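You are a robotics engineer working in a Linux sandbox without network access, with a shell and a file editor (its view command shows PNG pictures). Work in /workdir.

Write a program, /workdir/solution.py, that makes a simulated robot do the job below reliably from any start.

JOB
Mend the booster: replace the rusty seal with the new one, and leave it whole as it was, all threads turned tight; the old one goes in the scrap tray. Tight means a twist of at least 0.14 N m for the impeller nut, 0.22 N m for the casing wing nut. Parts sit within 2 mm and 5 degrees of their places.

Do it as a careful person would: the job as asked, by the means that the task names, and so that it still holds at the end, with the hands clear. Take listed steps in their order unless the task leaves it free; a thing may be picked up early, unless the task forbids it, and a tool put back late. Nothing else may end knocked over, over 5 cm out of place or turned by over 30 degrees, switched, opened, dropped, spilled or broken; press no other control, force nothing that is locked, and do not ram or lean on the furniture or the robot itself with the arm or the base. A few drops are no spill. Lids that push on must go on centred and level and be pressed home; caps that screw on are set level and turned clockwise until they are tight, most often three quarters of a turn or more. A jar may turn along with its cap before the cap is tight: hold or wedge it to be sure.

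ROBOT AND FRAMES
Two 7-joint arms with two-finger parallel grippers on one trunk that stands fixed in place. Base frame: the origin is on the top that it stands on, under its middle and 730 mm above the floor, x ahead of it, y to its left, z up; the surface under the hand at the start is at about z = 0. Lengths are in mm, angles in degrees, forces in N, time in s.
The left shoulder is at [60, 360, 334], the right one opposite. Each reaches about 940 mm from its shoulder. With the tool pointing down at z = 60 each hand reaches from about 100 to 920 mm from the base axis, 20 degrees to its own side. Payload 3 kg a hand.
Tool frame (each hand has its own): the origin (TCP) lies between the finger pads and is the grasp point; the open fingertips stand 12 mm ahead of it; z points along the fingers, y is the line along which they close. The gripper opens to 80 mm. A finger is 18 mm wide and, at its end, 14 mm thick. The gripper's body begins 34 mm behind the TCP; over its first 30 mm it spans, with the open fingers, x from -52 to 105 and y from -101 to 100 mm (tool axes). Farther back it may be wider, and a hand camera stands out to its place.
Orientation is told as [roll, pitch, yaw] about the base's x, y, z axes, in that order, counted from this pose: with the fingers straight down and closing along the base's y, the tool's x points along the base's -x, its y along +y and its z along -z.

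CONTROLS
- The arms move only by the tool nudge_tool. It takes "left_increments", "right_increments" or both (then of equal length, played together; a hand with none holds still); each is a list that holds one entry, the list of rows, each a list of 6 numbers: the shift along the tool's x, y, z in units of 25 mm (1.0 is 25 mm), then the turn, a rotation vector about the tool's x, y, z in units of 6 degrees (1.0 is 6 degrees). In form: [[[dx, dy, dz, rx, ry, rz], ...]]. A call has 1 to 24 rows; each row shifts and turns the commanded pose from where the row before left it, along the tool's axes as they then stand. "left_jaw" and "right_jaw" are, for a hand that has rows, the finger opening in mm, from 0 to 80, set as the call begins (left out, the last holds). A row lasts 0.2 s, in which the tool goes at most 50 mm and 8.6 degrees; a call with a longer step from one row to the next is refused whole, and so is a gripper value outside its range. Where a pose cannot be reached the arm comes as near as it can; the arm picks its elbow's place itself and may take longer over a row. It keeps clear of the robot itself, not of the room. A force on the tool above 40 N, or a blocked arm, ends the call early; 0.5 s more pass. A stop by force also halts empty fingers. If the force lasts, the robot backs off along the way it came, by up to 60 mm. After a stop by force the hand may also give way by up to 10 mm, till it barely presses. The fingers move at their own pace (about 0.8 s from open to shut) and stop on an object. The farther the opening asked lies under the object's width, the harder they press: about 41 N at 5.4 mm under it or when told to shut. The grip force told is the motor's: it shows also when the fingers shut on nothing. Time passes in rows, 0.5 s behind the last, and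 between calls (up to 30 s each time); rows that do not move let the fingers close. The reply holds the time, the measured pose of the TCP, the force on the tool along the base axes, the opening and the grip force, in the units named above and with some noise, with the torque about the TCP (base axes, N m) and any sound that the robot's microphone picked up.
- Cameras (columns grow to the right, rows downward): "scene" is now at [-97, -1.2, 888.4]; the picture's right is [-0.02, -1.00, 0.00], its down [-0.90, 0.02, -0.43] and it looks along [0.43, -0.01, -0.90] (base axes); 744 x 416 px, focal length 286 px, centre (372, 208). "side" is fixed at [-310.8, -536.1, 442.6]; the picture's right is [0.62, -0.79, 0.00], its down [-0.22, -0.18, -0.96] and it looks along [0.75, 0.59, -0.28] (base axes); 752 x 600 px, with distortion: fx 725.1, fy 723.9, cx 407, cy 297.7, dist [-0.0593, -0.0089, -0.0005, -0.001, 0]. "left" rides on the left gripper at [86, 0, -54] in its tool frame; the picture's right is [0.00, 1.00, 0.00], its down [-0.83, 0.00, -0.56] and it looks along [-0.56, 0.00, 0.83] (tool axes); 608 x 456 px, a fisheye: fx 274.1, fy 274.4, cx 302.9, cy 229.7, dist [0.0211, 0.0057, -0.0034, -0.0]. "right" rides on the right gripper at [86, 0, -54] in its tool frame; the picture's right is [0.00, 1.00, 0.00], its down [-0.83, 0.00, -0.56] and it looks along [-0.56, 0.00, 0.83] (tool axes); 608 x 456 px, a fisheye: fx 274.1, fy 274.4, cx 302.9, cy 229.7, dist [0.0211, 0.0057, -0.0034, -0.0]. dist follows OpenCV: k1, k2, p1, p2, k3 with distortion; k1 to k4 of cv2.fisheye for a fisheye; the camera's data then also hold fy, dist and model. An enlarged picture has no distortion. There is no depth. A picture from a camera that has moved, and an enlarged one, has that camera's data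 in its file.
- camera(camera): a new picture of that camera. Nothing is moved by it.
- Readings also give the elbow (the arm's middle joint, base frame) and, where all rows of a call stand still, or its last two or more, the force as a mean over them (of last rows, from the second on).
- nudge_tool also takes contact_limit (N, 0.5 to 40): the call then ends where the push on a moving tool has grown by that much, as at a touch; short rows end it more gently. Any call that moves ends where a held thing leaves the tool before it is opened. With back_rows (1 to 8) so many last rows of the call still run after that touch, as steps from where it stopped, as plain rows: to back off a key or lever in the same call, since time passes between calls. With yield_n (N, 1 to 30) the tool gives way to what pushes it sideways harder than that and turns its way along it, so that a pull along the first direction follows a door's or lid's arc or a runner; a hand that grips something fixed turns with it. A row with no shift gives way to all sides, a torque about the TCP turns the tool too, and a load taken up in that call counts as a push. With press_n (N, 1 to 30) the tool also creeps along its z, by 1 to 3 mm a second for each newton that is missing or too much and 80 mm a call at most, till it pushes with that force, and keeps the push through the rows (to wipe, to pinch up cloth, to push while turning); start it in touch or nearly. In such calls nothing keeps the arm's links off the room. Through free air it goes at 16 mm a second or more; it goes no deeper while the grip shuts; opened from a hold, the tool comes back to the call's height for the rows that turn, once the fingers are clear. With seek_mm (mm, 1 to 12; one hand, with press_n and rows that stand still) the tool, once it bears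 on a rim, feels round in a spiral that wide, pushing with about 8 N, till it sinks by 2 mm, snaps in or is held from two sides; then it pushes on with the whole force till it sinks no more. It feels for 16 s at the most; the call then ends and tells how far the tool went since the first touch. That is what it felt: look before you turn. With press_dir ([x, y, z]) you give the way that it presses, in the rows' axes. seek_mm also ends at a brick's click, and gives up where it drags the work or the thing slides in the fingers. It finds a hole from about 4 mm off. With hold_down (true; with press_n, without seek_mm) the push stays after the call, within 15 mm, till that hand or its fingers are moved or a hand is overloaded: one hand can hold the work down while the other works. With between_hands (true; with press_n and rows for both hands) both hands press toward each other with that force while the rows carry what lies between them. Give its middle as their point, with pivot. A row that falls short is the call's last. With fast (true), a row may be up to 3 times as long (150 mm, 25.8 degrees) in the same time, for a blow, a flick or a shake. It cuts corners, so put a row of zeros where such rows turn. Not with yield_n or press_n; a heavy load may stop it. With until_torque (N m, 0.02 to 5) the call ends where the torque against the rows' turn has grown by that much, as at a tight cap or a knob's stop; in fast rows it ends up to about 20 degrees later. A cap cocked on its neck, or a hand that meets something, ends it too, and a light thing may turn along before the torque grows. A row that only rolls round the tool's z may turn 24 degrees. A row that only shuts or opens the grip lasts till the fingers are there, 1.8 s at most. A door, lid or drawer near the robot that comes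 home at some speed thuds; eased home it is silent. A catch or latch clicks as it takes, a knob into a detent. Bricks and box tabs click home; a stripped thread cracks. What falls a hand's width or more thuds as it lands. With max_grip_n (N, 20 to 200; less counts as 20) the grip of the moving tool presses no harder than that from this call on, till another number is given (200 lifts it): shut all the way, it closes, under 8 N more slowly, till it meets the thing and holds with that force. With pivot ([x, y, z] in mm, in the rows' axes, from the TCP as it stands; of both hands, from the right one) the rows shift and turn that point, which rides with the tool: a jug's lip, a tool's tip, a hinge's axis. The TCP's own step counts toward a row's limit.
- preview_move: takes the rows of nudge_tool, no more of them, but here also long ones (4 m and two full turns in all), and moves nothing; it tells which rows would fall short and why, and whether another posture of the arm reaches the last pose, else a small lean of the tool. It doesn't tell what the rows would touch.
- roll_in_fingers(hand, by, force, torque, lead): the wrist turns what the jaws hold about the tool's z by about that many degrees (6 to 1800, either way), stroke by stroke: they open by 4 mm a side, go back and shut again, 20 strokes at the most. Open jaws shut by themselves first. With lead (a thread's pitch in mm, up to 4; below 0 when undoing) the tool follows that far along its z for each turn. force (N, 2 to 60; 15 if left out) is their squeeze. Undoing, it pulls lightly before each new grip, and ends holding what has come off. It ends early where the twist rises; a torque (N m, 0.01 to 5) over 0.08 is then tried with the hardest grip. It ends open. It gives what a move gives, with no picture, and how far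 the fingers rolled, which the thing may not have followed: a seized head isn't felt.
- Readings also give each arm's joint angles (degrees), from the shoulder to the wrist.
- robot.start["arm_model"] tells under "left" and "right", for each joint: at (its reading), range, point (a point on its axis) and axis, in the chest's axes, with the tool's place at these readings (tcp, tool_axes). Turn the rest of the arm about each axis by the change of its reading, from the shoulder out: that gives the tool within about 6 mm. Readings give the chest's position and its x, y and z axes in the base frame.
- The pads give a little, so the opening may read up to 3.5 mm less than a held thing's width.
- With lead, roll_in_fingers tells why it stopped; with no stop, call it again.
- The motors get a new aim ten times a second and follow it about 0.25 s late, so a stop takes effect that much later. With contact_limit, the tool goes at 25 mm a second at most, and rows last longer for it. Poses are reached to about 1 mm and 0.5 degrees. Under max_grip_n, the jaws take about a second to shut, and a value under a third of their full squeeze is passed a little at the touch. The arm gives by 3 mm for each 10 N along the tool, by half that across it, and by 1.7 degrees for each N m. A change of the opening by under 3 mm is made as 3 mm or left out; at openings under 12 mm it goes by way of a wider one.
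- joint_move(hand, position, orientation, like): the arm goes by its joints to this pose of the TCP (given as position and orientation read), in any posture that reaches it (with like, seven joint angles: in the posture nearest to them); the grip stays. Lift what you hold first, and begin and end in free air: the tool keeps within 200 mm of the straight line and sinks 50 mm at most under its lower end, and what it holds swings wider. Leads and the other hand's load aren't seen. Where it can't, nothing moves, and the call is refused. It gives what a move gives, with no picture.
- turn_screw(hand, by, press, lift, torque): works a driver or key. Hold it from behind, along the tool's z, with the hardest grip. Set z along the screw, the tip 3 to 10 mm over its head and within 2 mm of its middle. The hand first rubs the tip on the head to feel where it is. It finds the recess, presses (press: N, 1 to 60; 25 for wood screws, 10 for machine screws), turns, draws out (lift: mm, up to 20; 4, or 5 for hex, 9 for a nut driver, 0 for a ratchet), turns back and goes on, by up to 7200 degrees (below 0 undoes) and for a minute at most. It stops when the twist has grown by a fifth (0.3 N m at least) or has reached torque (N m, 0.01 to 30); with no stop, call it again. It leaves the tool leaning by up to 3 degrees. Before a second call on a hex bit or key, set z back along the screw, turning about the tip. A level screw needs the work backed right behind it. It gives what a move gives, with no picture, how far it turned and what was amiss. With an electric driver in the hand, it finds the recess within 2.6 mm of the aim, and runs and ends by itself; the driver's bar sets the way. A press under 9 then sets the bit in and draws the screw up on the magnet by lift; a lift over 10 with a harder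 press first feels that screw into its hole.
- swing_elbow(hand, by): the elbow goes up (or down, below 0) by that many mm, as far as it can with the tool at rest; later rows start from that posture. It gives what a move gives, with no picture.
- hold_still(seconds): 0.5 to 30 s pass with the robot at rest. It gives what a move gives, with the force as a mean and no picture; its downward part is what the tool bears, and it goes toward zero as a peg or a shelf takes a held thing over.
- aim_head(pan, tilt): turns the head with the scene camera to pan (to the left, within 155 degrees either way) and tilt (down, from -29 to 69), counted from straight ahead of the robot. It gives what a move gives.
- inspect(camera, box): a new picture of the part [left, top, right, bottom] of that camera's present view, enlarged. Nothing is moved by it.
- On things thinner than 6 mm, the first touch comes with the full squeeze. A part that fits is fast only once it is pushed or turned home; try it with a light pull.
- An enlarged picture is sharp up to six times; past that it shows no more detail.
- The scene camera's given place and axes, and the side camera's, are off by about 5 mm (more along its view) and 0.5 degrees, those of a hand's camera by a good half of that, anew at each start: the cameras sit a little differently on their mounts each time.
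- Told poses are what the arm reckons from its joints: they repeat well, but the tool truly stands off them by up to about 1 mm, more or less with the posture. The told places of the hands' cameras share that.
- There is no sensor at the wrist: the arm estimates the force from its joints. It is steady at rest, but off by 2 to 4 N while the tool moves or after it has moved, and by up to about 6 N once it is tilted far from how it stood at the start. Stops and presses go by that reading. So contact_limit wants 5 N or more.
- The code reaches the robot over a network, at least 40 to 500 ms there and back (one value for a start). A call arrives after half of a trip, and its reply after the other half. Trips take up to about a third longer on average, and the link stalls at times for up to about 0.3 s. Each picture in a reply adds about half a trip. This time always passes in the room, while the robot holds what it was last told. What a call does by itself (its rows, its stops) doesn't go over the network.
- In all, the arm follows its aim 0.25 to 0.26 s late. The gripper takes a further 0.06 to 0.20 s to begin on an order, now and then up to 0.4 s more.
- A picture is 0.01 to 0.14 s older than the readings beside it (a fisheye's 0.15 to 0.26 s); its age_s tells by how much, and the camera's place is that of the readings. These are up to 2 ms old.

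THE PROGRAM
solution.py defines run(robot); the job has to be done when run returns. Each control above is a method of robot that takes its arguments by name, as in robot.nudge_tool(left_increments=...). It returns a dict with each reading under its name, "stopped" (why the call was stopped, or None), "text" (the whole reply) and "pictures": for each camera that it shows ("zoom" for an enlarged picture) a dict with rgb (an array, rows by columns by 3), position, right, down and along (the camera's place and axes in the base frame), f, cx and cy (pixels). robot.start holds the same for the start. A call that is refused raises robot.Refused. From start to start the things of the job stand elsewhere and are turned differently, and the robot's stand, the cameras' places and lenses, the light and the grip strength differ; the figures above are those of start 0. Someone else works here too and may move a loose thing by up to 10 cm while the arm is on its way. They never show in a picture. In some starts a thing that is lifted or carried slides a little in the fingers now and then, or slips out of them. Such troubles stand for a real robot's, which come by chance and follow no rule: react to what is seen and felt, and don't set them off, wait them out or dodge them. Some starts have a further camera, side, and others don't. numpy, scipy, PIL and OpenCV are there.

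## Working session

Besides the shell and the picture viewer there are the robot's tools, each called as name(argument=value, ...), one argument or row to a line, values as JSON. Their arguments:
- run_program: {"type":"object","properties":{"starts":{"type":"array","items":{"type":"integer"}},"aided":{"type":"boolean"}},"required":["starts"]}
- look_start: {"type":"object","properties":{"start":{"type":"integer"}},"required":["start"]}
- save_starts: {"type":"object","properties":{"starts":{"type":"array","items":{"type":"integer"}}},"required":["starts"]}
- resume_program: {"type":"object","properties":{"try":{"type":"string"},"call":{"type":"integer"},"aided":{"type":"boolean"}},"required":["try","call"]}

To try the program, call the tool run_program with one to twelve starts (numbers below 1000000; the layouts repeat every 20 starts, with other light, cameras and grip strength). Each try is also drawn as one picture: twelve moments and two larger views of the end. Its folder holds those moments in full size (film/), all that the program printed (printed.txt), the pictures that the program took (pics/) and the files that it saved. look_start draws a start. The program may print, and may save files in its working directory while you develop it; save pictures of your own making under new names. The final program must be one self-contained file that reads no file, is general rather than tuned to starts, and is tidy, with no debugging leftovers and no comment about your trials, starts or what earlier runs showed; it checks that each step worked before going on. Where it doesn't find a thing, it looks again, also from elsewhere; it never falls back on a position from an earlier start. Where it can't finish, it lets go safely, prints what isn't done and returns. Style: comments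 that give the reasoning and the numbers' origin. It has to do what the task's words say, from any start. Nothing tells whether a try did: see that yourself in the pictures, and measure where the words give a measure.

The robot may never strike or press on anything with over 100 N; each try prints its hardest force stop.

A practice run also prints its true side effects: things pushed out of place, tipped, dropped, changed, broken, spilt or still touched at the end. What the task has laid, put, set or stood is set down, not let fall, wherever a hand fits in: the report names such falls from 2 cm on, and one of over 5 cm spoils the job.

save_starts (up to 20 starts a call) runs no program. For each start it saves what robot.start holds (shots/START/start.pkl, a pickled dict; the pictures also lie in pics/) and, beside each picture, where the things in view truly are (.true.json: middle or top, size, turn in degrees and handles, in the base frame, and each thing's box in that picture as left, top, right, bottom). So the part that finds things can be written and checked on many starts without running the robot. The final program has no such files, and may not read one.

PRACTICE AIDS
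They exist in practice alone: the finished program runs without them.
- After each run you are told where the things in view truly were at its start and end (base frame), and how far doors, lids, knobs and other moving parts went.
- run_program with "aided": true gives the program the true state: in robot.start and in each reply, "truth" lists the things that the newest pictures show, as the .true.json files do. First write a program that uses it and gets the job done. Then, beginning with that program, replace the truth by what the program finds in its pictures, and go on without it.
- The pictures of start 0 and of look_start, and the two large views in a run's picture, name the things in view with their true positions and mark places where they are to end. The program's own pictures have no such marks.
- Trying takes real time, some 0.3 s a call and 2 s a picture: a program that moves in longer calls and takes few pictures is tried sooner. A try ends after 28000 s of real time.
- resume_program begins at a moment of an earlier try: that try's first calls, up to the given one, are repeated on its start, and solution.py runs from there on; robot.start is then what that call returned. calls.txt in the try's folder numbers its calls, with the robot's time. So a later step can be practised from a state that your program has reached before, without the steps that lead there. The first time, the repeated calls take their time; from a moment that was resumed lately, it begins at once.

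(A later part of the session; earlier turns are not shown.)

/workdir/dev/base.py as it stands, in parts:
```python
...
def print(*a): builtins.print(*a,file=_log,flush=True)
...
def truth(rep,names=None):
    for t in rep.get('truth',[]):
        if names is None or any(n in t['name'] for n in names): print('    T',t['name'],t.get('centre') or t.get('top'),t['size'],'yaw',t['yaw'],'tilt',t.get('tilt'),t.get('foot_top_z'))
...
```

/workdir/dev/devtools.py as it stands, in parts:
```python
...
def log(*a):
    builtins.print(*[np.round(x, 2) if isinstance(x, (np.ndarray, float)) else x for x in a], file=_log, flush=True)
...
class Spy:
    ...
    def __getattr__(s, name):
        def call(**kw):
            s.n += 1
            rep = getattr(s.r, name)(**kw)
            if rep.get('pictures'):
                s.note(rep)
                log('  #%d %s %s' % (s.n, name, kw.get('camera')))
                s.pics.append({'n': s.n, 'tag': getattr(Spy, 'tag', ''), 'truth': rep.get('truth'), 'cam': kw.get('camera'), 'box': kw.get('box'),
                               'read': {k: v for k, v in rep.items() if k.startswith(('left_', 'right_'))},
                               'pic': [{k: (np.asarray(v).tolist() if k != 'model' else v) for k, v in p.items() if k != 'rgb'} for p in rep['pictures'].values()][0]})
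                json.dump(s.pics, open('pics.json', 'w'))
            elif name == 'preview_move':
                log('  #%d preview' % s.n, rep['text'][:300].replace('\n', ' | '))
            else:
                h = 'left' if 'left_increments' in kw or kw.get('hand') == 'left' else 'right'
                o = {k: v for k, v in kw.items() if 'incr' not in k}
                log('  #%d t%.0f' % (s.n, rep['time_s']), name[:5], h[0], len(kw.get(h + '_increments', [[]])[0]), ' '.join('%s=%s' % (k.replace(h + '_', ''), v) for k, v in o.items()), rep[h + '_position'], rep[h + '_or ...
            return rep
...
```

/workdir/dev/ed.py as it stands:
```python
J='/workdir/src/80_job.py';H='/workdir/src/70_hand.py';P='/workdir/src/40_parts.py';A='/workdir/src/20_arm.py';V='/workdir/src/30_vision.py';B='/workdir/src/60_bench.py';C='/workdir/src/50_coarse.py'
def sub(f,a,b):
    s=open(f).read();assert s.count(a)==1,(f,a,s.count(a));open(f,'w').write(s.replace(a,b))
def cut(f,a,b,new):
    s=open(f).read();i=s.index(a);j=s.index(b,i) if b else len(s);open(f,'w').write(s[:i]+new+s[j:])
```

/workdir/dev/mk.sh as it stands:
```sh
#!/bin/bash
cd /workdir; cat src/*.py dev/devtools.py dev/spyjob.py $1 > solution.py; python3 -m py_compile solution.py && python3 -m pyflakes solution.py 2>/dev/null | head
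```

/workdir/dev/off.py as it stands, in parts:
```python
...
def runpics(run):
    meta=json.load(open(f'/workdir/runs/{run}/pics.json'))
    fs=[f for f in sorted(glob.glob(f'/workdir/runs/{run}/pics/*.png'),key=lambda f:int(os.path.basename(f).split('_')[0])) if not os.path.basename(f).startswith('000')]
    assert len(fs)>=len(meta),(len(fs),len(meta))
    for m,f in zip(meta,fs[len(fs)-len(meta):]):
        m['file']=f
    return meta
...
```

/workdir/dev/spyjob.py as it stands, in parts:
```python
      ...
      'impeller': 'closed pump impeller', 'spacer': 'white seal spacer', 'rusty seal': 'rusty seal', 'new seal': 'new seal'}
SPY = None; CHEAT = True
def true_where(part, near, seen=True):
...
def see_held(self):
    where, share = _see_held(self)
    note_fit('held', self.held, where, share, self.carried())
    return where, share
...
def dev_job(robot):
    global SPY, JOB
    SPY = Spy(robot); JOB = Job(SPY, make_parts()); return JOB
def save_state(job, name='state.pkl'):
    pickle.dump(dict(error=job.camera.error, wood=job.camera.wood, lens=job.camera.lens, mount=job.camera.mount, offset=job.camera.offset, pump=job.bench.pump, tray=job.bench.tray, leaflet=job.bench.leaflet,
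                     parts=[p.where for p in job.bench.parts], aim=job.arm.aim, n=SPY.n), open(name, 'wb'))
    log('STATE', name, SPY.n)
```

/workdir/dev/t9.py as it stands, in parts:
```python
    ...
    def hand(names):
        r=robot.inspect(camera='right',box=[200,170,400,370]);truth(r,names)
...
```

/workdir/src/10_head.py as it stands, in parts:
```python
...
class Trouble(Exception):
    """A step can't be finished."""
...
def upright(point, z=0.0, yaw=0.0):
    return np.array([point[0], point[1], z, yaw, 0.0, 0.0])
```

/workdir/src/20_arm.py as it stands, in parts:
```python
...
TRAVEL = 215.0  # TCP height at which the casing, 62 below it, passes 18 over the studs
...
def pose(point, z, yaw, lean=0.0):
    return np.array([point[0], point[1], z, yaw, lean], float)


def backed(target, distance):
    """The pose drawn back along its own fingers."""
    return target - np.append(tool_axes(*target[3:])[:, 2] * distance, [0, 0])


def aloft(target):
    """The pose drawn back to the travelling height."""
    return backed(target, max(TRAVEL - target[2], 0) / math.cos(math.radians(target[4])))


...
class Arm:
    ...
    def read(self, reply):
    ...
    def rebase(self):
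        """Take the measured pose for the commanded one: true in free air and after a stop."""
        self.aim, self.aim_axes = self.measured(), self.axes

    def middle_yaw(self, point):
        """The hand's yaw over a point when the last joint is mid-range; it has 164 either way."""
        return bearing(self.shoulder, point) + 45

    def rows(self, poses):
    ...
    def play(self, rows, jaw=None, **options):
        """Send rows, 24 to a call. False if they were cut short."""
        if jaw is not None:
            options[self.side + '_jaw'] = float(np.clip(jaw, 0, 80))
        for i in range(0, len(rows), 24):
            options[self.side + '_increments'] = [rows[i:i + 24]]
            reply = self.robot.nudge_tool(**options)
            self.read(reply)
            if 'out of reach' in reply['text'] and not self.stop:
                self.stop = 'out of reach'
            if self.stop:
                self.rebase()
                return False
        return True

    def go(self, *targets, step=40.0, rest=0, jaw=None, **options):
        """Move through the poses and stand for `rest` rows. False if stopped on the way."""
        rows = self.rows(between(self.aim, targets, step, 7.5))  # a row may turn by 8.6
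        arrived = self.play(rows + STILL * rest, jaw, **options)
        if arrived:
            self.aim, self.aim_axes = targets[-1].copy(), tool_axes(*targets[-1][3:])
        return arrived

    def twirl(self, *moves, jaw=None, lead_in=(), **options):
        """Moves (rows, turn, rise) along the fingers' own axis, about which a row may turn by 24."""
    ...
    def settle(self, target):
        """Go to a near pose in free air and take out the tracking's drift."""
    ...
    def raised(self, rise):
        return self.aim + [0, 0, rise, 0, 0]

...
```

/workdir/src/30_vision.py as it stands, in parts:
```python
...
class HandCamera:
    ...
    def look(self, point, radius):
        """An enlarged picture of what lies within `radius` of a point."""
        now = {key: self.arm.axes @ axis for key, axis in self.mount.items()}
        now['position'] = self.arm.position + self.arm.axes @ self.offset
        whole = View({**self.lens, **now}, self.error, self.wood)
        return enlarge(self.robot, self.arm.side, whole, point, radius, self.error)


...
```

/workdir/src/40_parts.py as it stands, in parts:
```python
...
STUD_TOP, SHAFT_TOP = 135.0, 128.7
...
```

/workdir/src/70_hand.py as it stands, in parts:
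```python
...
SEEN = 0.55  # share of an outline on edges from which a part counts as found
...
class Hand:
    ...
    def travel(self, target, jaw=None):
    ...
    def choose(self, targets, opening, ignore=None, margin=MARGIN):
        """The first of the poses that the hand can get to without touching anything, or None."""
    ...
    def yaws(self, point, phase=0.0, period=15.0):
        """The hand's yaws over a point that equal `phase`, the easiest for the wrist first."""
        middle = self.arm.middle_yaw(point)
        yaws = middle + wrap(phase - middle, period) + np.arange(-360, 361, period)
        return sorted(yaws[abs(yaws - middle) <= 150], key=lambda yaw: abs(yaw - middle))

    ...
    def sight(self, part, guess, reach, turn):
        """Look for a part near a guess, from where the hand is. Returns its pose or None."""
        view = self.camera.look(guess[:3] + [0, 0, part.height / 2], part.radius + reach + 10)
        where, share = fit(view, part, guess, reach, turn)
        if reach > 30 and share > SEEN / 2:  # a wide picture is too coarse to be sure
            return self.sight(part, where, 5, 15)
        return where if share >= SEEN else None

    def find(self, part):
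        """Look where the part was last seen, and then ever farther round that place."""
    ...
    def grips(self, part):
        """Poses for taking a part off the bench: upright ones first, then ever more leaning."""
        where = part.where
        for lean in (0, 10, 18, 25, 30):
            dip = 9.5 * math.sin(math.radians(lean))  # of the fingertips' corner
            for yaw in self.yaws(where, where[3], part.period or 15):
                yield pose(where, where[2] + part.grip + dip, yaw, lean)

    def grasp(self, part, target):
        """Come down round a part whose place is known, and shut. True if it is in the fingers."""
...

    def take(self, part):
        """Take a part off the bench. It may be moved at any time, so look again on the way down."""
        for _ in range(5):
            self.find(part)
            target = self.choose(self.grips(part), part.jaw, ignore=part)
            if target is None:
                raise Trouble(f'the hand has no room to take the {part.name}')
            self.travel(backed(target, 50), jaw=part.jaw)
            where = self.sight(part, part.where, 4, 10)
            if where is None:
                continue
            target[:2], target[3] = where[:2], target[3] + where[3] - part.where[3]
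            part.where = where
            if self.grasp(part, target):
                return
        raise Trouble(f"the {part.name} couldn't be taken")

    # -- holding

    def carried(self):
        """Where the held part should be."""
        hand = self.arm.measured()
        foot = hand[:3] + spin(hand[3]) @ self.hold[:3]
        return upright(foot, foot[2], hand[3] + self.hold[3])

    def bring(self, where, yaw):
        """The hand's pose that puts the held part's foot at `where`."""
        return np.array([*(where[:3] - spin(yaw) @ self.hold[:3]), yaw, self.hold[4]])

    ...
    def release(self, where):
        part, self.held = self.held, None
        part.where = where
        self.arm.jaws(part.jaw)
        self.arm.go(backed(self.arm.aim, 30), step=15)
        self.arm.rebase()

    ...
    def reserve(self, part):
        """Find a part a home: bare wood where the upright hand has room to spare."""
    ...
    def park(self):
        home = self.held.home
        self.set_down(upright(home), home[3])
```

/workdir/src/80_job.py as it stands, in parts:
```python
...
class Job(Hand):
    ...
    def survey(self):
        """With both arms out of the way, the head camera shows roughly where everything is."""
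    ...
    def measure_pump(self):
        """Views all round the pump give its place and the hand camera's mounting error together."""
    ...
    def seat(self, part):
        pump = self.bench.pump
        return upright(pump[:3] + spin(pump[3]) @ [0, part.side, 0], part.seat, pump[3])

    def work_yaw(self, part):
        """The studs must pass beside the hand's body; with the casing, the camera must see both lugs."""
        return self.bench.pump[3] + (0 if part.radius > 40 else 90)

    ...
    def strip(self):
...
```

run_program(
  starts=[9,0,4,13],
  aided=true,
)

```text
start 9: the program ran to its end; ended at 382 s after 153 calls; force stops 0; side effects: none; picture: runs/013_start9/film.png
truly, at the start (base frame, mm): new seal middle [253.0, 170.0, 8.0], turned -162.0 degrees; blue booster casing middle [244.0, 40.0, 116.0], turned -90.0 degrees; impeller nut middle [255.0, 40.0, 125.0], turned -90.0 degrees; casing wing nut middle [255.0, 98.0, 137.0], turned -90.0 degrees; casing wing nut middle [255.0, -18.0, 137.0], turned -90.0 degrees; scrap tray top [253.0, -102.0, 4.0], turned 93.0 degrees; booster pump leaflet middle [546.0, -22.0, 133.0], turned -89.0 degrees
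truly, at the end (base frame, mm): new seal middle [253.0, 170.0, 8.0], turned -162.0 degrees; closed pump impeller middle [255.0, 40.0, 113.0], turned -90.0 degrees; blue booster casing middle [395.0, -352.0, 34.0], turned -50.0 degrees; impeller nut middle [255.0, 40.0, 125.0], turned -90.0 degrees; casing wing nut middle [375.0, -225.0, 10.0], turned 175.0 degrees; casing wing nut middle [375.0, -135.0, 10.0], turned -179.0 degrees; rusty seal middle [255.0, 40.0, 90.0], turned -90.0 degrees; scrap tray top [253.0, -102.0, 4.0], turned 93.0 degrees; scrap tray middle [253.0, -102.0, 13.0], turned 93.0 degrees; booster pump leaflet middle [546.0, -22.0, 133.0], turned -89.0 degrees
TROUBLE the impeller nut couldn't be gripped

start 0: the program ran to its end; ended at 380 s after 154 calls; force stops 0; side effects: none; picture: runs/013_start0/film.png
truly, at the start (base frame, mm): new seal middle [329.0, 146.0, 8.0], turned -34.0 degrees; blue booster casing middle [294.0, 40.0, 116.0], turned -90.0 degrees; casing wing nut middle [305.0, 98.0, 137.0], turned -90.0 degrees; casing wing nut middle [305.0, -18.0, 137.0], turned -90.0 degrees; scrap tray top [281.0, -105.0, 4.0], turned 35.0 degrees; booster pump leaflet middle [537.0, 45.0, 133.0], turned -99.0 degrees
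truly, at the end (base frame, mm): new seal middle [329.0, 146.0, 8.0], turned -34.0 degrees; closed pump impeller middle [305.0, 40.0, 113.0], turned -90.0 degrees; blue booster casing middle [519.0, -310.0, 34.0], turned -30.0 degrees; impeller nut middle [305.0, 40.0, 125.0], turned -90.0 degrees; casing wing nut middle [420.0, -255.0, 10.0], turned -130.0 degrees; casing wing nut middle [360.0, -195.0, 10.0], turned -141.0 degrees; rusty seal middle [305.0, 40.0, 90.0], turned -90.0 degrees; scrap tray top [281.0, -105.0, 4.0], turned 35.0 degrees; scrap tray middle [281.0, -105.0, 13.0], turned 35.0 degrees; booster pump leaflet middle [537.0, 45.0, 133.0], turned -99.0 degrees
TROUBLE the impeller nut couldn't be gripped

start 4: the program ran to its end; ended at 351 s after 154 calls; force stops 0; side effects: none; picture: runs/013_start4/film.png
truly, at the start (base frame, mm): new seal middle [143.0, 265.0, 8.0], turned 28.0 degrees; blue booster casing middle [293.0, 40.0, 116.0], turned -90.0 degrees; casing wing nut middle [305.0, 98.0, 137.0], turned -90.0 degrees; casing wing nut middle [305.0, -18.0, 137.0], turned -90.0 degrees; scrap tray top [285.0, -160.0, 4.0], turned -90.0 degrees; booster pump leaflet middle [545.0, 5.0, 133.0], turned -95.0 degrees
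truly, at the end (base frame, mm): new seal middle [143.0, 265.0, 8.0], turned 28.0 degrees; closed pump impeller middle [305.0, 40.0, 113.0], turned -90.0 degrees; blue booster casing middle [397.0, -396.0, 34.0], turned -51.0 degrees; impeller nut middle [305.0, 40.0, 125.0], turned -90.0 degrees; casing wing nut middle [422.0, -269.0, 10.0], turned -147.0 degrees; casing wing nut middle [496.0, -301.0, 10.0], turned -109.0 degrees; rusty seal middle [305.0, 40.0, 90.0], turned -90.0 degrees; scrap tray top [285.0, -160.0, 4.0], turned -90.0 degrees; scrap tray middle [285.0, -160.0, 13.0], turned -90.0 degrees; booster pump leaflet middle [545.0, 5.0, 133.0], turned -95.0 degrees
TROUBLE the impeller nut couldn't be gripped

start 13: the program ran to its end; ended at 332 s after 150 calls; force stops 0; side effects: none; picture: runs/013_start13/film.png
truly, at the start (base frame, mm): new seal middle [240.0, 118.0, 8.0], turned -117.0 degrees; blue booster casing middle [243.0, -10.0, 116.0], turned -90.0 degrees; impeller nut middle [255.0, -10.0, 125.0], turned -90.0 degrees; casing wing nut middle [255.0, 48.0, 137.0], turned -90.0 degrees; casing wing nut middle [255.0, -68.0, 137.0], turned -90.0 degrees; scrap tray top [279.0, -159.0, 4.0], turned 53.0 degrees; booster pump leaflet middle [528.0, -110.0, 133.0], turned -91.0 degrees
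truly, at the end (base frame, mm): new seal middle [240.0, 118.0, 8.0], turned -117.0 degrees; closed pump impeller middle [255.0, -10.0, 113.0], turned -90.0 degrees; blue booster casing middle [348.0, 156.0, 34.0], turned 10.0 degrees; impeller nut middle [255.0, -10.0, 125.0], turned -90.0 degrees; casing wing nut middle [390.0, -376.0, 10.0], turned -169.0 degrees; casing wing nut middle [465.0, -405.0, 10.0], turned -102.0 degrees; rusty seal middle [255.0, -10.0, 90.0], turned -90.0 degrees; scrap tray top [279.0, -159.0, 4.0], turned 53.0 degrees; scrap tray middle [279.0, -159.0, 13.0], turned 53.0 degrees; booster pump leaflet middle [528.0, -110.0, 133.0], turned -91.0 degrees
TROUBLE the impeller nut couldn't be gripped
```

```bash
cd /workdir && tail -11 runs/013_start9/log.txt | cut -c1-230; grep -h "FIT.*impeller" runs/013_start*/log.txt;  grep -v preview runs/013_start4/log.txt | grep "jaw=28" | awk '{print $1,$2,$7,$8,$9,$(NF)}' | head -34 | tr '\n' ';'; grep -h "TOUCH" runs/013_start9/log.txt | head -1
```

```text
  #146 inspect right
FIT fit2 impeller nut [254.97  40.38 119.    -0.24   0.     0.  ] share 1.00 guess [ 0.2  0.2  0.  -0.   0.   0. ] true [255.  40. 119. -90.   0.   0.]
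CHEAT bad
  #147 t374 nudge r 1  [254.1, 39.4, 162.8] [-0.1, 0.2, 90.0] F [1.3, 0.0, 1.1] Mz 0.15 op 29.6 q7 -49.7  
  #148 t375 nudge r 3  [254.4, 39.6, 146.3] [-0.1, 0.2, 90.0] F [0.4, 0.9, 1.6] Mz 0.07 op 29.6 q7 -50.6  
  #149 t376 nudge r 2  [255.1, 39.7, 147.2] [-0.1, 0.2, 90.0] F [0.1, 0.8, 1.0] Mz 0.09 op 29.6 q7 -50.6  
  #150 t378 nudge r 2  [254.6, 40.2, 147.1] [-0.1, 0.2, 90.0] F [0.7, 0.6, 1.2] Mz 0.05 op 29.6 q7 -50.5  
  #151 t380 nudge r 5 contact_limit=8 [254.5, 40.5, 133.8] [-0.1, 0.2, 90.0] F [0.2, 0.6, 1.6] Mz 0.1 op 29.6 q7 -52.0  
  #152 t381 nudge r 1 jaw=0.0 [255.0, 40.5, 133.7] [-0.1, 0.2, 90.0] F [1.7, 0.2, 1.2] Mz 0.23 op 20.9 q7 -52.1  
  #153 t382 nudge r 1 jaw=30.0 [255.0, 40.5, 133.7] [-0.1, 0.2, 90.0] F [0.1, 0.4, 1.2] Mz 0.15 op 30.0 q7 -52.1  
TROUBLE the impeller nut couldn't be gripped
FIT fit2 impeller nut [304.91  40.26 119.     0.07   0.     0.  ] share 1.00 guess [-0.4 -0.   0.   0.1  0.   0. ] true [305.  40. 119. -90.   0.   0.]
FIT fit2 impeller nut [254.77 -11.55 119.     0.01   0.     0.  ] share 0.99 guess [-0.1 -0.9  0.   0.   0.   0. ] true [255. -10. 119. -90.   0.   0.]
FIT fit2 impeller nut [304.29  39.35 119.     0.24   0.     0.  ] share 1.00 guess [ 0.3 -0.1  0.  -0.   0.   0. ] true [305.  40. 119. -90.   0.   0.]
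FIT fit2 impeller nut [254.97  40.38 119.    -0.24   0.     0.  ] share 1.00 guess [ 0.2  0.2  0.  -0.   0.   0. ] true [255.  40. 119. -90.   0.   0.]
#29 t46 [303.6, 98.0, 186.5] -26.0;#37 t60 [303.4, 97.2, 141.3] 48.2;#39 t68 [303.5, 97.3, 141.5] 49.7;#41 t76 [303.7, 98.0, 143.1] 50.8;#43 t84 [303.5, 97.6, 142.2] 52.7;#45 t91 [304.2, 97.3, 143.4] 53.6;#47 t98 [303.4, 97.2, 144.2] 55.0;#49 t106 [303.8, 97.8, 144.8] 55.8;#51 t113 [303.4, 97.7, 144.7] 57.4;#54 t122 [304.2, 96.9, 145.2] 58.5;#57 t132 [303.6, 97.4, 145.5] 59.3;#60 t141 [303.8, 97.4, 146.6] 59.9;#63 t150 [302.6, 97.6, 146.4] 60.7;#72 t168 [420.3, -270.2, 13.9] 8.0;#78 t178 [304.4, -17.3, 185.4] -23.7;#86 t191 [304.5, -18.0, 141.5] 45.7;#88 t198 [304.8, -18.8, 142.3] 45.8;#90 t206 [304.0, -19.2, 141.9] 46.4;#92 t214 [304.6, -18.7, 143.2] 45.7;#94 t221 [304.5, -17.8, 144.2] 46.2;#96 t229 [303.7, -18.9, 143.9] 46.6;#98 t237 [304.7, -18.6, 143.8] 46.4;#100 t244 [304.0, -18.3, 145.0] 47.0;#103 t253 [304.2, -18.4, 145.0] 46.6;#106 t262 [304.4, -18.4, 145.6] 46.2;#109 t271 [303.9, -18.5, 145.9] 46.7;#112 t280 [304.7, -18.7, 146.8] 47.0;#121 t300 [495.1, -300.5, 14.0] -115.2;  #71 t182 nudge r 10 contact_limit=6 [375.2, -225.0, 14.4] [0.1, 0.1, 20.0] F [-0.1, 0.9, 2.1] Mz 0.11 op 14.4 q7 58.1  9: TOUCH; cmd now lies on the row's line, as far along as the tool got 
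```

```bash
cd /workdir && sed -i 's/CHEAT = True/CHEAT = False/; s/yaw = t\[.yaw.\] + (90 if part.name == .casing. else 0)/yaw = t["yaw"] + (0 if "wing" in part.name else 90)/' dev/spyjob.py && python3 - <<'E'
import sys;sys.path.insert(0,'/workdir/dev')
from ed import *
cut(H,'    def take(self, part):','    # -- holding','''    def take(self, part):
        """Take a part off the bench, with the hand upright.

        From a cramped place it is first fetched out with a leaning hand. It may be moved at any
        time, so the hand looks again on its way down.
        """
        for _ in range(7):
            self.find(part)
            target = self.choose(self.grips(part), part.jaw, ignore=part)
            if target is None:
                raise Trouble(f'the hand has no room to take the {part.name}')
            if target[4]:
                self.reserve(part)
            else:
                part.home = target
            self.travel(backed(target, 50), jaw=part.jaw)
            where = self.sight(part, part.where, 4, 10)
            if where is None:
                continue
            target[:2], target[3] = where[:2], target[3] + where[3] - part.where[3]
            part.where = where
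            if self.grasp(part, target):
                if not target[4]:
                    return
                self.park()
        raise Trouble(f"the {part.name} couldn't be taken")

''')
sub(A,'''            if self.stop:
                self.rebase()
                return False
        return True
''','''            if "on the row's line" in self.stop:  # a touch; it is only ever sought straight ahead
                ahead = self.aim_axes @ rows[i][:3] / np.linalg.norm(rows[i][:3])
                self.aim[:3] += ahead * (ahead @ (self.position - self.aim[:3]))
            elif self.stop:
                self.rebase()
            if self.stop:
                return False
        return True
''')
open(J,'a').write('''    # -- putting together

    def present(self, part, yaw):
        """Fetch a part and hold it squarely, 4 over the shaft or stud that it is to go on."""
        over = self.seat(part)
        over[2] = (STUD_TOP if part.side else SHAFT_TOP) + 4
        for _ in range(4):
            self.take(part)
            if part.radius > 40:  # the casing has to face as it did
                yaw = self.yaws(over, over[3] - self.hold[3], 360)[0]
            self.travel(self.bring(over + [0, 0, 8, 0, 0, 0], yaw))
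            where, share = self.see_held()
            slide = where[:3] - self.carried()[:3]
            if share >= SEEN and np.abs(slide).max() < 1.5 and math.hypot(*where[4:]) < 3:
                self.arm.settle(self.bring(over, yaw))
                return
            self.park()
        raise Trouble(f"the {part.name} won't stay square in the fingers")

    def lower(self, depth):
        """Slide the held part down to that height of its foot. Returns how far short it stops."""
        arm = self.arm
        target = arm.raised(depth - self.carried()[2])
        if target[2] > arm.aim[2] - 8 or arm.go(target + [0, 0, 5, 0, 0], step=1.5, contact_limit=7):
            arm.go(target - [0, 0, 3, 0, 0], step=1, contact_limit=6)
        return self.carried()[2] - depth

    def put_on(self, part):
        self.present(part, self.work_yaw(part))
        short = self.lower(part.seat)
        log('SHORT', part.name, short)
        self.release(self.seat(part))

    def fit_seal(self, part):
        arm = self.arm
        self.present(part, self.work_yaw(part))
        short = self.lower(part.seat + 8)
        log('SHORT', part.name, short)
        self.release(self.seat(part))

''')
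E
cat > dev/t11.py <<'E'
def run(robot):
    job = dev_job(robot)
    try:
        head = job.survey()
        log('survey', job.bench.pump, job.bench.leaflet, job.bench.tray)
        job.measure_pump()
        log('pump', job.bench.pump, job.camera.error, SPY.truth['blue booster casing'][0]['centre'])
        job.bench.parts[-1].where = upright(SPY.truth['new seal'][0]['centre'])
        job.find(job.bench.parts[-1])
        job.strip()
        job.travel(pose(job.bench.pump, TRAVEL, 90))
        save_state(job)
        job.fit_seal(job.bench.parts[-1])
        job.camera.look(job.bench.pump[:3] + [0, 0, 100], 60)
    except Trouble as t:
        print('TROUBLE', t); log('TROUBLE', t)
E
sed -i 's/parts=\[p.where for p in job.bench.parts\]/parts=[(p.where, p.home) for p in job.bench.parts]/' dev/spyjob.py; dev/mk.sh dev/t11.py
```

```text
(no output)
```

run_program(
  starts=[9,0,4,13,15],
  aided=true,
)

```text
start 9: the program ran to its end; ended at 518 s after 196 calls; force stops 0; side effects: none; picture: runs/014_start9/film.png
truly, at the start (base frame, mm): new seal middle [253.0, 170.0, 8.0], turned -162.0 degrees; blue booster casing middle [244.0, 40.0, 116.0], turned -90.0 degrees; impeller nut middle [255.0, 40.0, 125.0], turned -90.0 degrees; casing wing nut middle [255.0, 98.0, 137.0], turned -90.0 degrees; casing wing nut middle [255.0, -18.0, 137.0], turned -90.0 degrees; scrap tray top [253.0, -102.0, 4.0], turned 93.0 degrees; booster pump leaflet middle [546.0, -22.0, 133.0], turned -89.0 degrees
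truly, at the end (base frame, mm): new seal middle [253.0, 170.0, 8.0], turned -162.0 degrees; closed pump impeller middle [255.0, 40.0, 113.0], turned -90.0 degrees; blue booster casing middle [396.0, -353.0, 34.0], turned -50.0 degrees; casing wing nut middle [374.0, -225.0, 10.0], turned 172.0 degrees; casing wing nut middle [375.0, -135.0, 10.0], turned -179.0 degrees; scrap tray top [253.0, -102.0, 4.0], turned 93.0 degrees; scrap tray middle [253.0, -102.0, 13.0], turned 93.0 degrees; booster pump leaflet middle [546.0, -22.0, 133.0], turned -89.0 degrees
TROUBLE the impeller isn't on its seat

start 0: the program ran to its end; ended at 516 s after 199 calls; force stops 0; side effects: none; picture: runs/014_start0/film.png
truly, at the start (base frame, mm): new seal middle [329.0, 146.0, 8.0], turned -34.0 degrees; blue booster casing middle [294.0, 40.0, 116.0], turned -90.0 degrees; casing wing nut middle [305.0, 98.0, 137.0], turned -90.0 degrees; casing wing nut middle [305.0, -18.0, 137.0], turned -90.0 degrees; scrap tray top [281.0, -105.0, 4.0], turned 35.0 degrees; booster pump leaflet middle [537.0, 45.0, 133.0], turned -99.0 degrees
truly, at the end (base frame, mm): new seal middle [329.0, 146.0, 8.0], turned -34.0 degrees; closed pump impeller middle [305.0, 40.0, 113.0], turned -90.0 degrees; blue booster casing middle [519.0, -311.0, 34.0], turned -30.0 degrees; impeller nut middle [389.0, -330.0, 7.0], turned -130.0 degrees; casing wing nut middle [420.0, -254.0, 10.0], turned -127.0 degrees; casing wing nut middle [358.0, -196.0, 10.0], turned -139.0 degrees; scrap tray top [281.0, -105.0, 4.0], turned 35.0 degrees; scrap tray middle [281.0, -105.0, 13.0], turned 35.0 degrees; booster pump leaflet middle [537.0, 45.0, 133.0], turned -99.0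 degrees
TROUBLE the impeller isn't on its seat

start 4: the program ran to its end; ended at 477 s after 194 calls; force stops 0; side effects: none; picture: runs/014_start4/film.png
truly, at the start (base frame, mm): new seal middle [143.0, 265.0, 8.0], turned 28.0 degrees; blue booster casing middle [293.0, 40.0, 116.0], turned -90.0 degrees; casing wing nut middle [305.0, 98.0, 137.0], turned -90.0 degrees; casing wing nut middle [305.0, -18.0, 137.0], turned -90.0 degrees; scrap tray top [285.0, -160.0, 4.0], turned -90.0 degrees; booster pump leaflet middle [545.0, 5.0, 133.0], turned -95.0 degrees
truly, at the end (base frame, mm): new seal middle [143.0, 265.0, 8.0], turned 28.0 degrees; closed pump impeller middle [305.0, 40.0, 113.0], turned -90.0 degrees; blue booster casing middle [398.0, -397.0, 34.0], turned -50.0 degrees; impeller nut middle [180.0, -46.0, 7.0], turned -90.0 degrees; casing wing nut middle [421.0, -269.0, 10.0], turned -147.0 degrees; casing wing nut middle [496.0, -300.0, 10.0], turned -92.0 degrees; scrap tray top [285.0, -160.0, 4.0], turned -90.0 degrees; booster pump leaflet middle [545.0, 5.0, 133.0], turned -95.0 degrees; scrap tray middle [285.0, -160.0, 13.0], turned -90.0 degrees
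TROUBLE the impeller isn't on its seat

start 13: the program ran to its end; ended at 459 s after 196 calls; force stops 0; side effects: none; picture: runs/014_start13/film.png
truly, at the start (base frame, mm): new seal middle [240.0, 118.0, 8.0], turned -117.0 degrees; blue booster casing middle [243.0, -10.0, 116.0], turned -90.0 degrees; impeller nut middle [255.0, -10.0, 125.0], turned -90.0 degrees; casing wing nut middle [255.0, 48.0, 137.0], turned -90.0 degrees; casing wing nut middle [255.0, -68.0, 137.0], turned -90.0 degrees; scrap tray top [279.0, -159.0, 4.0], turned 53.0 degrees; booster pump leaflet middle [528.0, -110.0, 133.0], turned -91.0 degrees
truly, at the end (base frame, mm): new seal middle [240.0, 118.0, 8.0], turned -117.0 degrees; closed pump impeller middle [255.0, -10.0, 113.0], turned -90.0 degrees; blue booster casing middle [348.0, 155.0, 34.0], turned 10.0 degrees; impeller nut middle [541.0, -419.0, 7.0], turned -70.0 degrees; casing wing nut middle [390.0, -374.0, 10.0], turned -170.0 degrees; casing wing nut middle [465.0, -405.0, 10.0], turned -99.0 degrees; scrap tray top [279.0, -159.0, 4.0], turned 53.0 degrees; scrap tray middle [279.0, -159.0, 13.0], turned 53.0 degrees; booster pump leaflet middle [528.0, -110.0, 133.0], turned -91.0 degrees
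TROUBLE the impeller isn't on its seat

start 15: the program ran to its end; ended at 471 s after 187 calls; force stops 0; side effects: sp nut is still touched; picture: runs/014_start15/film.png
truly, at the start (base frame, mm): new seal middle [82.0, 62.0, 8.0], turned 88.0 degrees; blue booster casing middle [293.0, 40.0, 116.0], turned -90.0 degrees; impeller nut middle [305.0, 40.0, 125.0], turned -90.0 degrees; casing wing nut middle [305.0, 98.0, 137.0], turned -90.0 degrees; casing wing nut middle [305.0, -18.0, 137.0], turned -90.0 degrees; scrap tray top [271.0, -99.0, 4.0], turned -144.0 degrees; booster pump leaflet middle [488.0, 70.0, 133.0], turned -92.0 degrees; scrap tray middle [271.0, -99.0, 13.0], turned -144.0 degrees
truly, at the end (base frame, mm): new seal middle [82.0, 62.0, 8.0], turned 88.0 degrees; closed pump impeller middle [305.0, 40.0, 113.0], turned -90.0 degrees; blue booster casing middle [456.0, -367.0, 34.0], turned -50.0 degrees; impeller nut middle [571.0, -254.0, 94.0], turned -69.0 degrees; casing wing nut middle [420.0, -254.0, 10.0], turned -145.0 degrees; casing wing nut middle [495.0, -239.0, 10.0], turned -101.0 degrees; scrap tray top [271.0, -99.0, 4.0], turned -144.0 degrees; booster pump leaflet middle [491.0, 71.0, 133.0], turned -91.0 degrees; scrap tray middle [271.0, -99.0, 13.0], turned -144.0 degrees; cream cooling fan middle [425.0, -585.0, 10.0], turned -90.0 degrees
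TROUBLE the arm was stopped on its way (stopped in row 3 (right hand): the arm was blocked; the commanded pose is now the measured one)
```

```bash
cd /workdir && grep -h "FIT.*impeller \[" runs/014_start*/log.txt; grep -h "FIT held impeller" runs/014_start*/log.txt; grep -h "BARE" runs/014_start*/log.txt | tr '\n' ';'; tail -12 runs/014_start15/log.txt | cut -c1-200; ls runs/014_start15/film
```

```text
FIT fit2 impeller [305.12  38.51 107.    -0.18   0.     0.  ] share 0.45 guess [-0.1 -1.7  0.   0.   0.   0. ] true [305.  40. 107.   0.   0.   0.]
FIT fit2 impeller [254.76 -11.16 107.     0.02   0.     0.  ] share 0.46 guess [-0.2 -0.3  0.   0.   0.   0. ] true [255. -10. 107.   0.   0.   0.]
FIT fit2 impeller [304.24  38.43 107.     0.16   0.     0.  ] share 0.52 guess [ 0.3 -1.   0.   0.   0.   0. ] true [305.  40. 107.   0.   0.   0.]
FIT fit2 impeller [254.74  39.78 107.    -0.27   0.     0.  ] share 0.40 guess [-0.1 -0.4  0.   0.   0.   0. ] true [255.  40. 107.   0.   0.   0.]
FIT held impeller nut [305.36  40.72 202.44 132.94  -0.11   0.45] share 0.91 guess [ 1.1  0.1  1.2 -0.5 -0.1  0.4] true [305.  40. 202. 134.   1.   0.]
FIT held impeller nut [254.85 -10.95 202.01 135.45   0.02  -0.06] share 0.90 guess [ 0.  -0.3  0.5 -0.5  0.  -0.1] true [254. -10. 202. 136.   0.   0.]
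FIT held impeller nut [306.19  39.87 202.53 133.89  -0.     0.01] share 0.90 guess [ 0.8  0.1  0.9  0.3 -0.   0. ] true [305.  40. 202. 134.   0.   0.]
FIT held impeller nut [303.51  39.27 202.47 133.66  -0.07   0.27] share 0.93 guess [ 0.6 -0.3  0.8  0.2 -0.1  0.3] true [304.  40. 202. 134.   1.   0.]
FIT held impeller nut [254.82  40.35 203.14 138.27  -0.03   0.08] share 0.94 guess [ 0.2  0.1  1.2 -0.6 -0.   0.1] true [254.  40. 202. 139.   0.   0.]
BARE [ 420. -255.    0.] True;BARE [ 360. -195.    0.] True;BARE [ 525. -300.    0.] True;BARE [ 390. -330.    0.] True;BARE [180. -15.   0.] True;BARE [ 390. -375.    0.] True;BARE [ 465. -405.    0.] True;BARE [345. 165.   0.] True;BARE [ 540. -420.    0.] True;BARE [150. 120.   0.] True;BARE [ 420. -255.    0.] True;BARE [ 495. -240.    0.] True;BARE [ 465. -360.    0.] True;BARE [ 570. -255.    0.] True;BARE [ 420. -270.    0.] True;BARE [ 495. -300.    0.] True;BARE [ 405. -390.    0.] True;BARE [180. -45.   0.] True;BARE [ 555. -360.    0.] True;BARE [ 375. -225.    0.] True;BARE [ 375. -135.    0.] True;BARE [ 405. -345.    0.] True;BARE [ 570. -330.    0.] True;BARE [ 540. -405.    0.] True;  #178 t447 nudge r 15 jaw=30.0 [305.5, 40.3, 138.8] [-0.2, -0.2, 13.7] F [-1.3, 0.0, 1.3] Mz 0.14 op 30.4 q7 1.8  
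  #179 t451 nudge r 12 jaw=0.0 [305.1, 39.9, 139.3] [-0.1, 0.1, -166.3] F [-1.4, 1.1, 0.4] Mz 0.17 op 18.6 q7 -156.5  
  #180 t452 nudge r 3  [305.1, 39.9, 139.3] [-0.1, 0.2, -166.3] F [3.1, 7.0, -13.8] Mz 0.16 op 18.6 q7 -156.4  
  #181 t458 nudge r 15 jaw=30.0 [305.4, 39.8, 139.5] [-0.1, 0.0, 13.7] F [-1.5, 0.4, 1.6] Mz 0.37 op 30.4 q7 1.5  
  #182 t461 nudge r 12 jaw=0.0 [305.5, 40.1, 141.1] [0.2, 0.1, -166.3] F [-2.0, -0.7, 0.2] Mz 0.21 op 18.2 q7 -155.7  
  #183 t462 nudge r 3  [305.3, 39.7, 144.2] [0.1, 0.1, -166.3] F [-0.8, 0.1, 0.5] Mz 0.19 op 18.2 q7 -155.1  
  #184 t464 nudge r 3  [305.4, 39.8, 215.6] [0.2, 0.1, -166.3] F [-1.4, -0.8, -0.7] Mz 0.02 op 18.2 q7 -150.4  
  #185 inspect right
FIT held impeller nut [306.19  39.87 202.53 133.89  -0.     0.01] share 0.90 guess [ 0.8  0.1  0.9  0.3 -0.   0. ] true [305.  40. 202. 134.   0.   0.]
  #186 t469 nudge r 24  [571.8, -254.1, 145.0] [-0.2, 0.0, 80.4] F [-1.7, -0.4, 1.5] Mz 0.41 op 18.2 q7 -92.2  
  #187 t471 nudge r 4  [571.6, -254.6, 101.1] [0.2, 0.1, 80.3] F [-1.5, 1.5, 0.7] Mz 0.23 op 18.2 q7 -97.0  3: the arm was blocked; cmd is now the measured one the right forearm leant on something, up
TROUBLE the arm was stopped on its way (stopped in row 3 (right hand): the arm was blocked; the commanded pose is now the measured one)
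00_0s.png
01_18s.png
02_42s.png
03_61s.png
04_90s.png
05_122s.png
06_163s.png
07_207s.png
08_264s.png
09_316s.png
10_395s.png
11_471s.png
```

View /workdir/runs/014_start15/film.png

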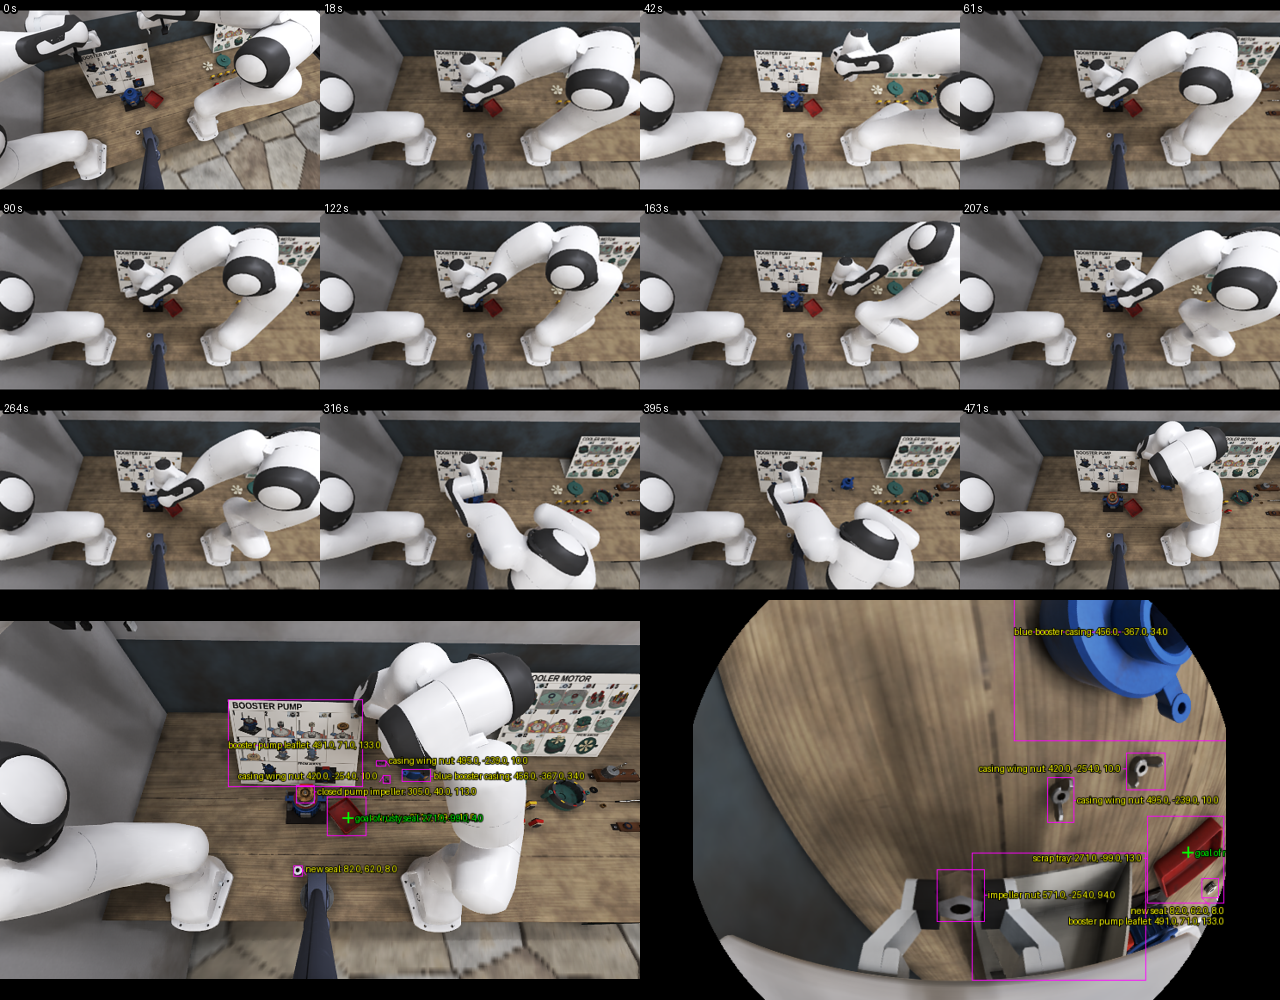

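```bash
cd /workdir && python3 - <<'E'
import sys;sys.path.insert(0,'/workdir/dev')
from off import *
for run in ('014_start15','014_start9'):
  for m in runpics(run)[8:]:
    r=m['read'];print(m['n'],m.get('kind'),np.round(r['right_position']),round(r['right_orientation'][2]),np.round(r['right_joint angles']),np.round(r['right_elbow']))
import pickle
st=pickle.load(open('shots/0/start.pkl','rb'));a=st['arm_model']['right']
for k in a: print(k,np.array(a[k]).round(2).tolist())
E
grep -h "swing" runs/009_start9/log.txt runs/009_start9/calls.txt | head -3; tail -2 runs/014_start15/log.txt | head -1 | cut -c150-500
```

```text
188 472.7 s swing_elbow
asured one the right forearm leant on something, up to 201 NTraceback (most recent call last):
  File "<stdin>", line 5, in <module>
KeyError: 'right_position'
```

```bash
cd /workdir && sed -i "s/'q7', rep\[h + '_joint angles'\]\[6\],/'q', [round(q) for q in rep[h + '_joint angles']], 'el', [round(q) for q in rep[h + '_elbow']],/" dev/devtools.py && cat > dev/t12.py <<'E'
def run(robot):
    job = dev_job(robot); A = job.arm
    def swing(by=200):
        r = SPY.swing_elbow(hand='right', by=by); A.read(r)
    job.survey(); P = job.bench.pump
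    A.go(pose(P, 400, 45), pose(P, 215, 90)); swing(); swing()
    for yaw in (0, 180, 90):
        A.go(pose(P, 180, yaw))
    for k in range(3):
        A.twirl((8, 180 if k else 90, 0)); A.twirl((8, -180, 0))
    swing()
    for p in ((420, -255), (380, -330), (500, -330), (330, -200)):
        A.go(aloft(A.aim), pose(p, 215, A.middle_yaw(p))); A.go(pose(p, 40, A.aim[3])); A.go(aloft(A.aim)); A.go(pose(P, 215, 90))
    swing()
    A.go(pose((200, -100), 215, 90)); A.go(pose(P, 215, 90)); swing(); swing(-60); swing(30)
E
dev/mk.sh dev/t12.py; python3 - <<'E'
import pickle,numpy as np
st=pickle.load(open('/workdir/shots/0/start.pkl','rb'));a=st['arm_model']['right']
for k in a: print(k,np.array(a[k]).round(2).tolist())
E
```

```text
at [4.44, 3.66, 4.53, 114.57, -0.34, 61.74, 9.13]
range [[-164.0, 164.0], [-99.0, 99.0], [-164.0, 164.0], [6.0, 174.0], [-164.0, 164.0], [-33.0, 179.0], [-209.0, 119.0]]
point [[60.0, -360.0, 0.0], [60.0, -360.0, 0.0], [80.1, -358.4, 315.4], [161.4, -345.6, 310.1], [534.1, -286.3, 201.2], [534.1, -286.3, 201.2], [621.1, -272.4, 94.3]]
axis [[0.0, 0.0, 1.0], [-0.08, 1.0, 0.0], [0.06, 0.0, 1.0], [-0.16, 0.99, 0.0], [0.87, 0.14, -0.47], [-0.16, 0.99, -0.0], [0.0, -0.0, -1.0]]Traceback (most recent call last):
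  File "<stdin>", line 3, in <module>
numpy._core._exceptions._UFuncOutputCastingError: Cannot cast ufunc 'multiply' output from dtype('float64') to dtype('bool') with casting rule 'same_kind'
```

run_program(
  starts=[15,18],
  aided=true,
)

```text
start 15: the program ran to its end; ended at 88 s after 39 calls; force stops 0; side effects: none; picture: runs/015_start15/film.png
truly, at the start (base frame, mm): new seal middle [82.0, 62.0, 8.0], turned 88.0 degrees; blue booster casing middle [293.0, 40.0, 116.0], turned -90.0 degrees; impeller nut middle [305.0, 40.0, 125.0], turned -90.0 degrees; casing wing nut middle [305.0, 98.0, 137.0], turned -90.0 degrees; casing wing nut middle [305.0, -18.0, 137.0], turned -90.0 degrees; scrap tray top [271.0, -99.0, 4.0], turned -144.0 degrees; booster pump leaflet middle [488.0, 70.0, 133.0], turned -92.0 degrees; scrap tray middle [271.0, -99.0, 13.0], turned -144.0 degrees
truly, at the end (base frame, mm): new seal middle [82.0, 62.0, 8.0], turned 88.0 degrees; blue booster casing middle [293.0, 40.0, 116.0], turned -90.0 degrees; impeller nut middle [305.0, 40.0, 125.0], turned -90.0 degrees; casing wing nut middle [305.0, 98.0, 137.0], turned -90.0 degrees; casing wing nut middle [305.0, -18.0, 137.0], turned -90.0 degrees; scrap tray top [271.0, -99.0, 4.0], turned -144.0 degrees; booster pump leaflet middle [488.0, 70.0, 133.0], turned -92.0 degrees; scrap tray middle [271.0, -99.0, 13.0], turned -144.0 degrees

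start 18: the program ran to its end; ended at 85 s after 39 calls; force stops 0; side effects: none; picture: runs/015_start18/film.png
truly, at the start (base frame, mm): new seal middle [103.0, 55.0, 8.0], turned 4.0 degrees; blue booster casing middle [243.0, -10.0, 116.0], turned -90.0 degrees; casing wing nut middle [255.0, 48.0, 137.0], turned -90.0 degrees; casing wing nut middle [255.0, -68.0, 137.0], turned -90.0 degrees; scrap tray top [235.0, -210.0, 4.0], turned -90.0 degrees; booster pump leaflet middle [538.0, -27.0, 133.0], turned -82.0 degrees
truly, at the end (base frame, mm): new seal middle [103.0, 55.0, 8.0], turned 4.0 degrees; blue booster casing middle [243.0, -10.0, 116.0], turned -90.0 degrees; impeller nut middle [255.0, -10.0, 125.0], turned -90.0 degrees; casing wing nut middle [255.0, 48.0, 137.0], turned -90.0 degrees; casing wing nut middle [255.0, -68.0, 137.0], turned -90.0 degrees; scrap tray top [235.0, -210.0, 4.0], turned -90.0 degrees; scrap tray middle [235.0, -210.0, 13.0], turned -90.0 degrees; booster pump leaflet middle [538.0, -27.0, 133.0], turned -82.0 degrees
```

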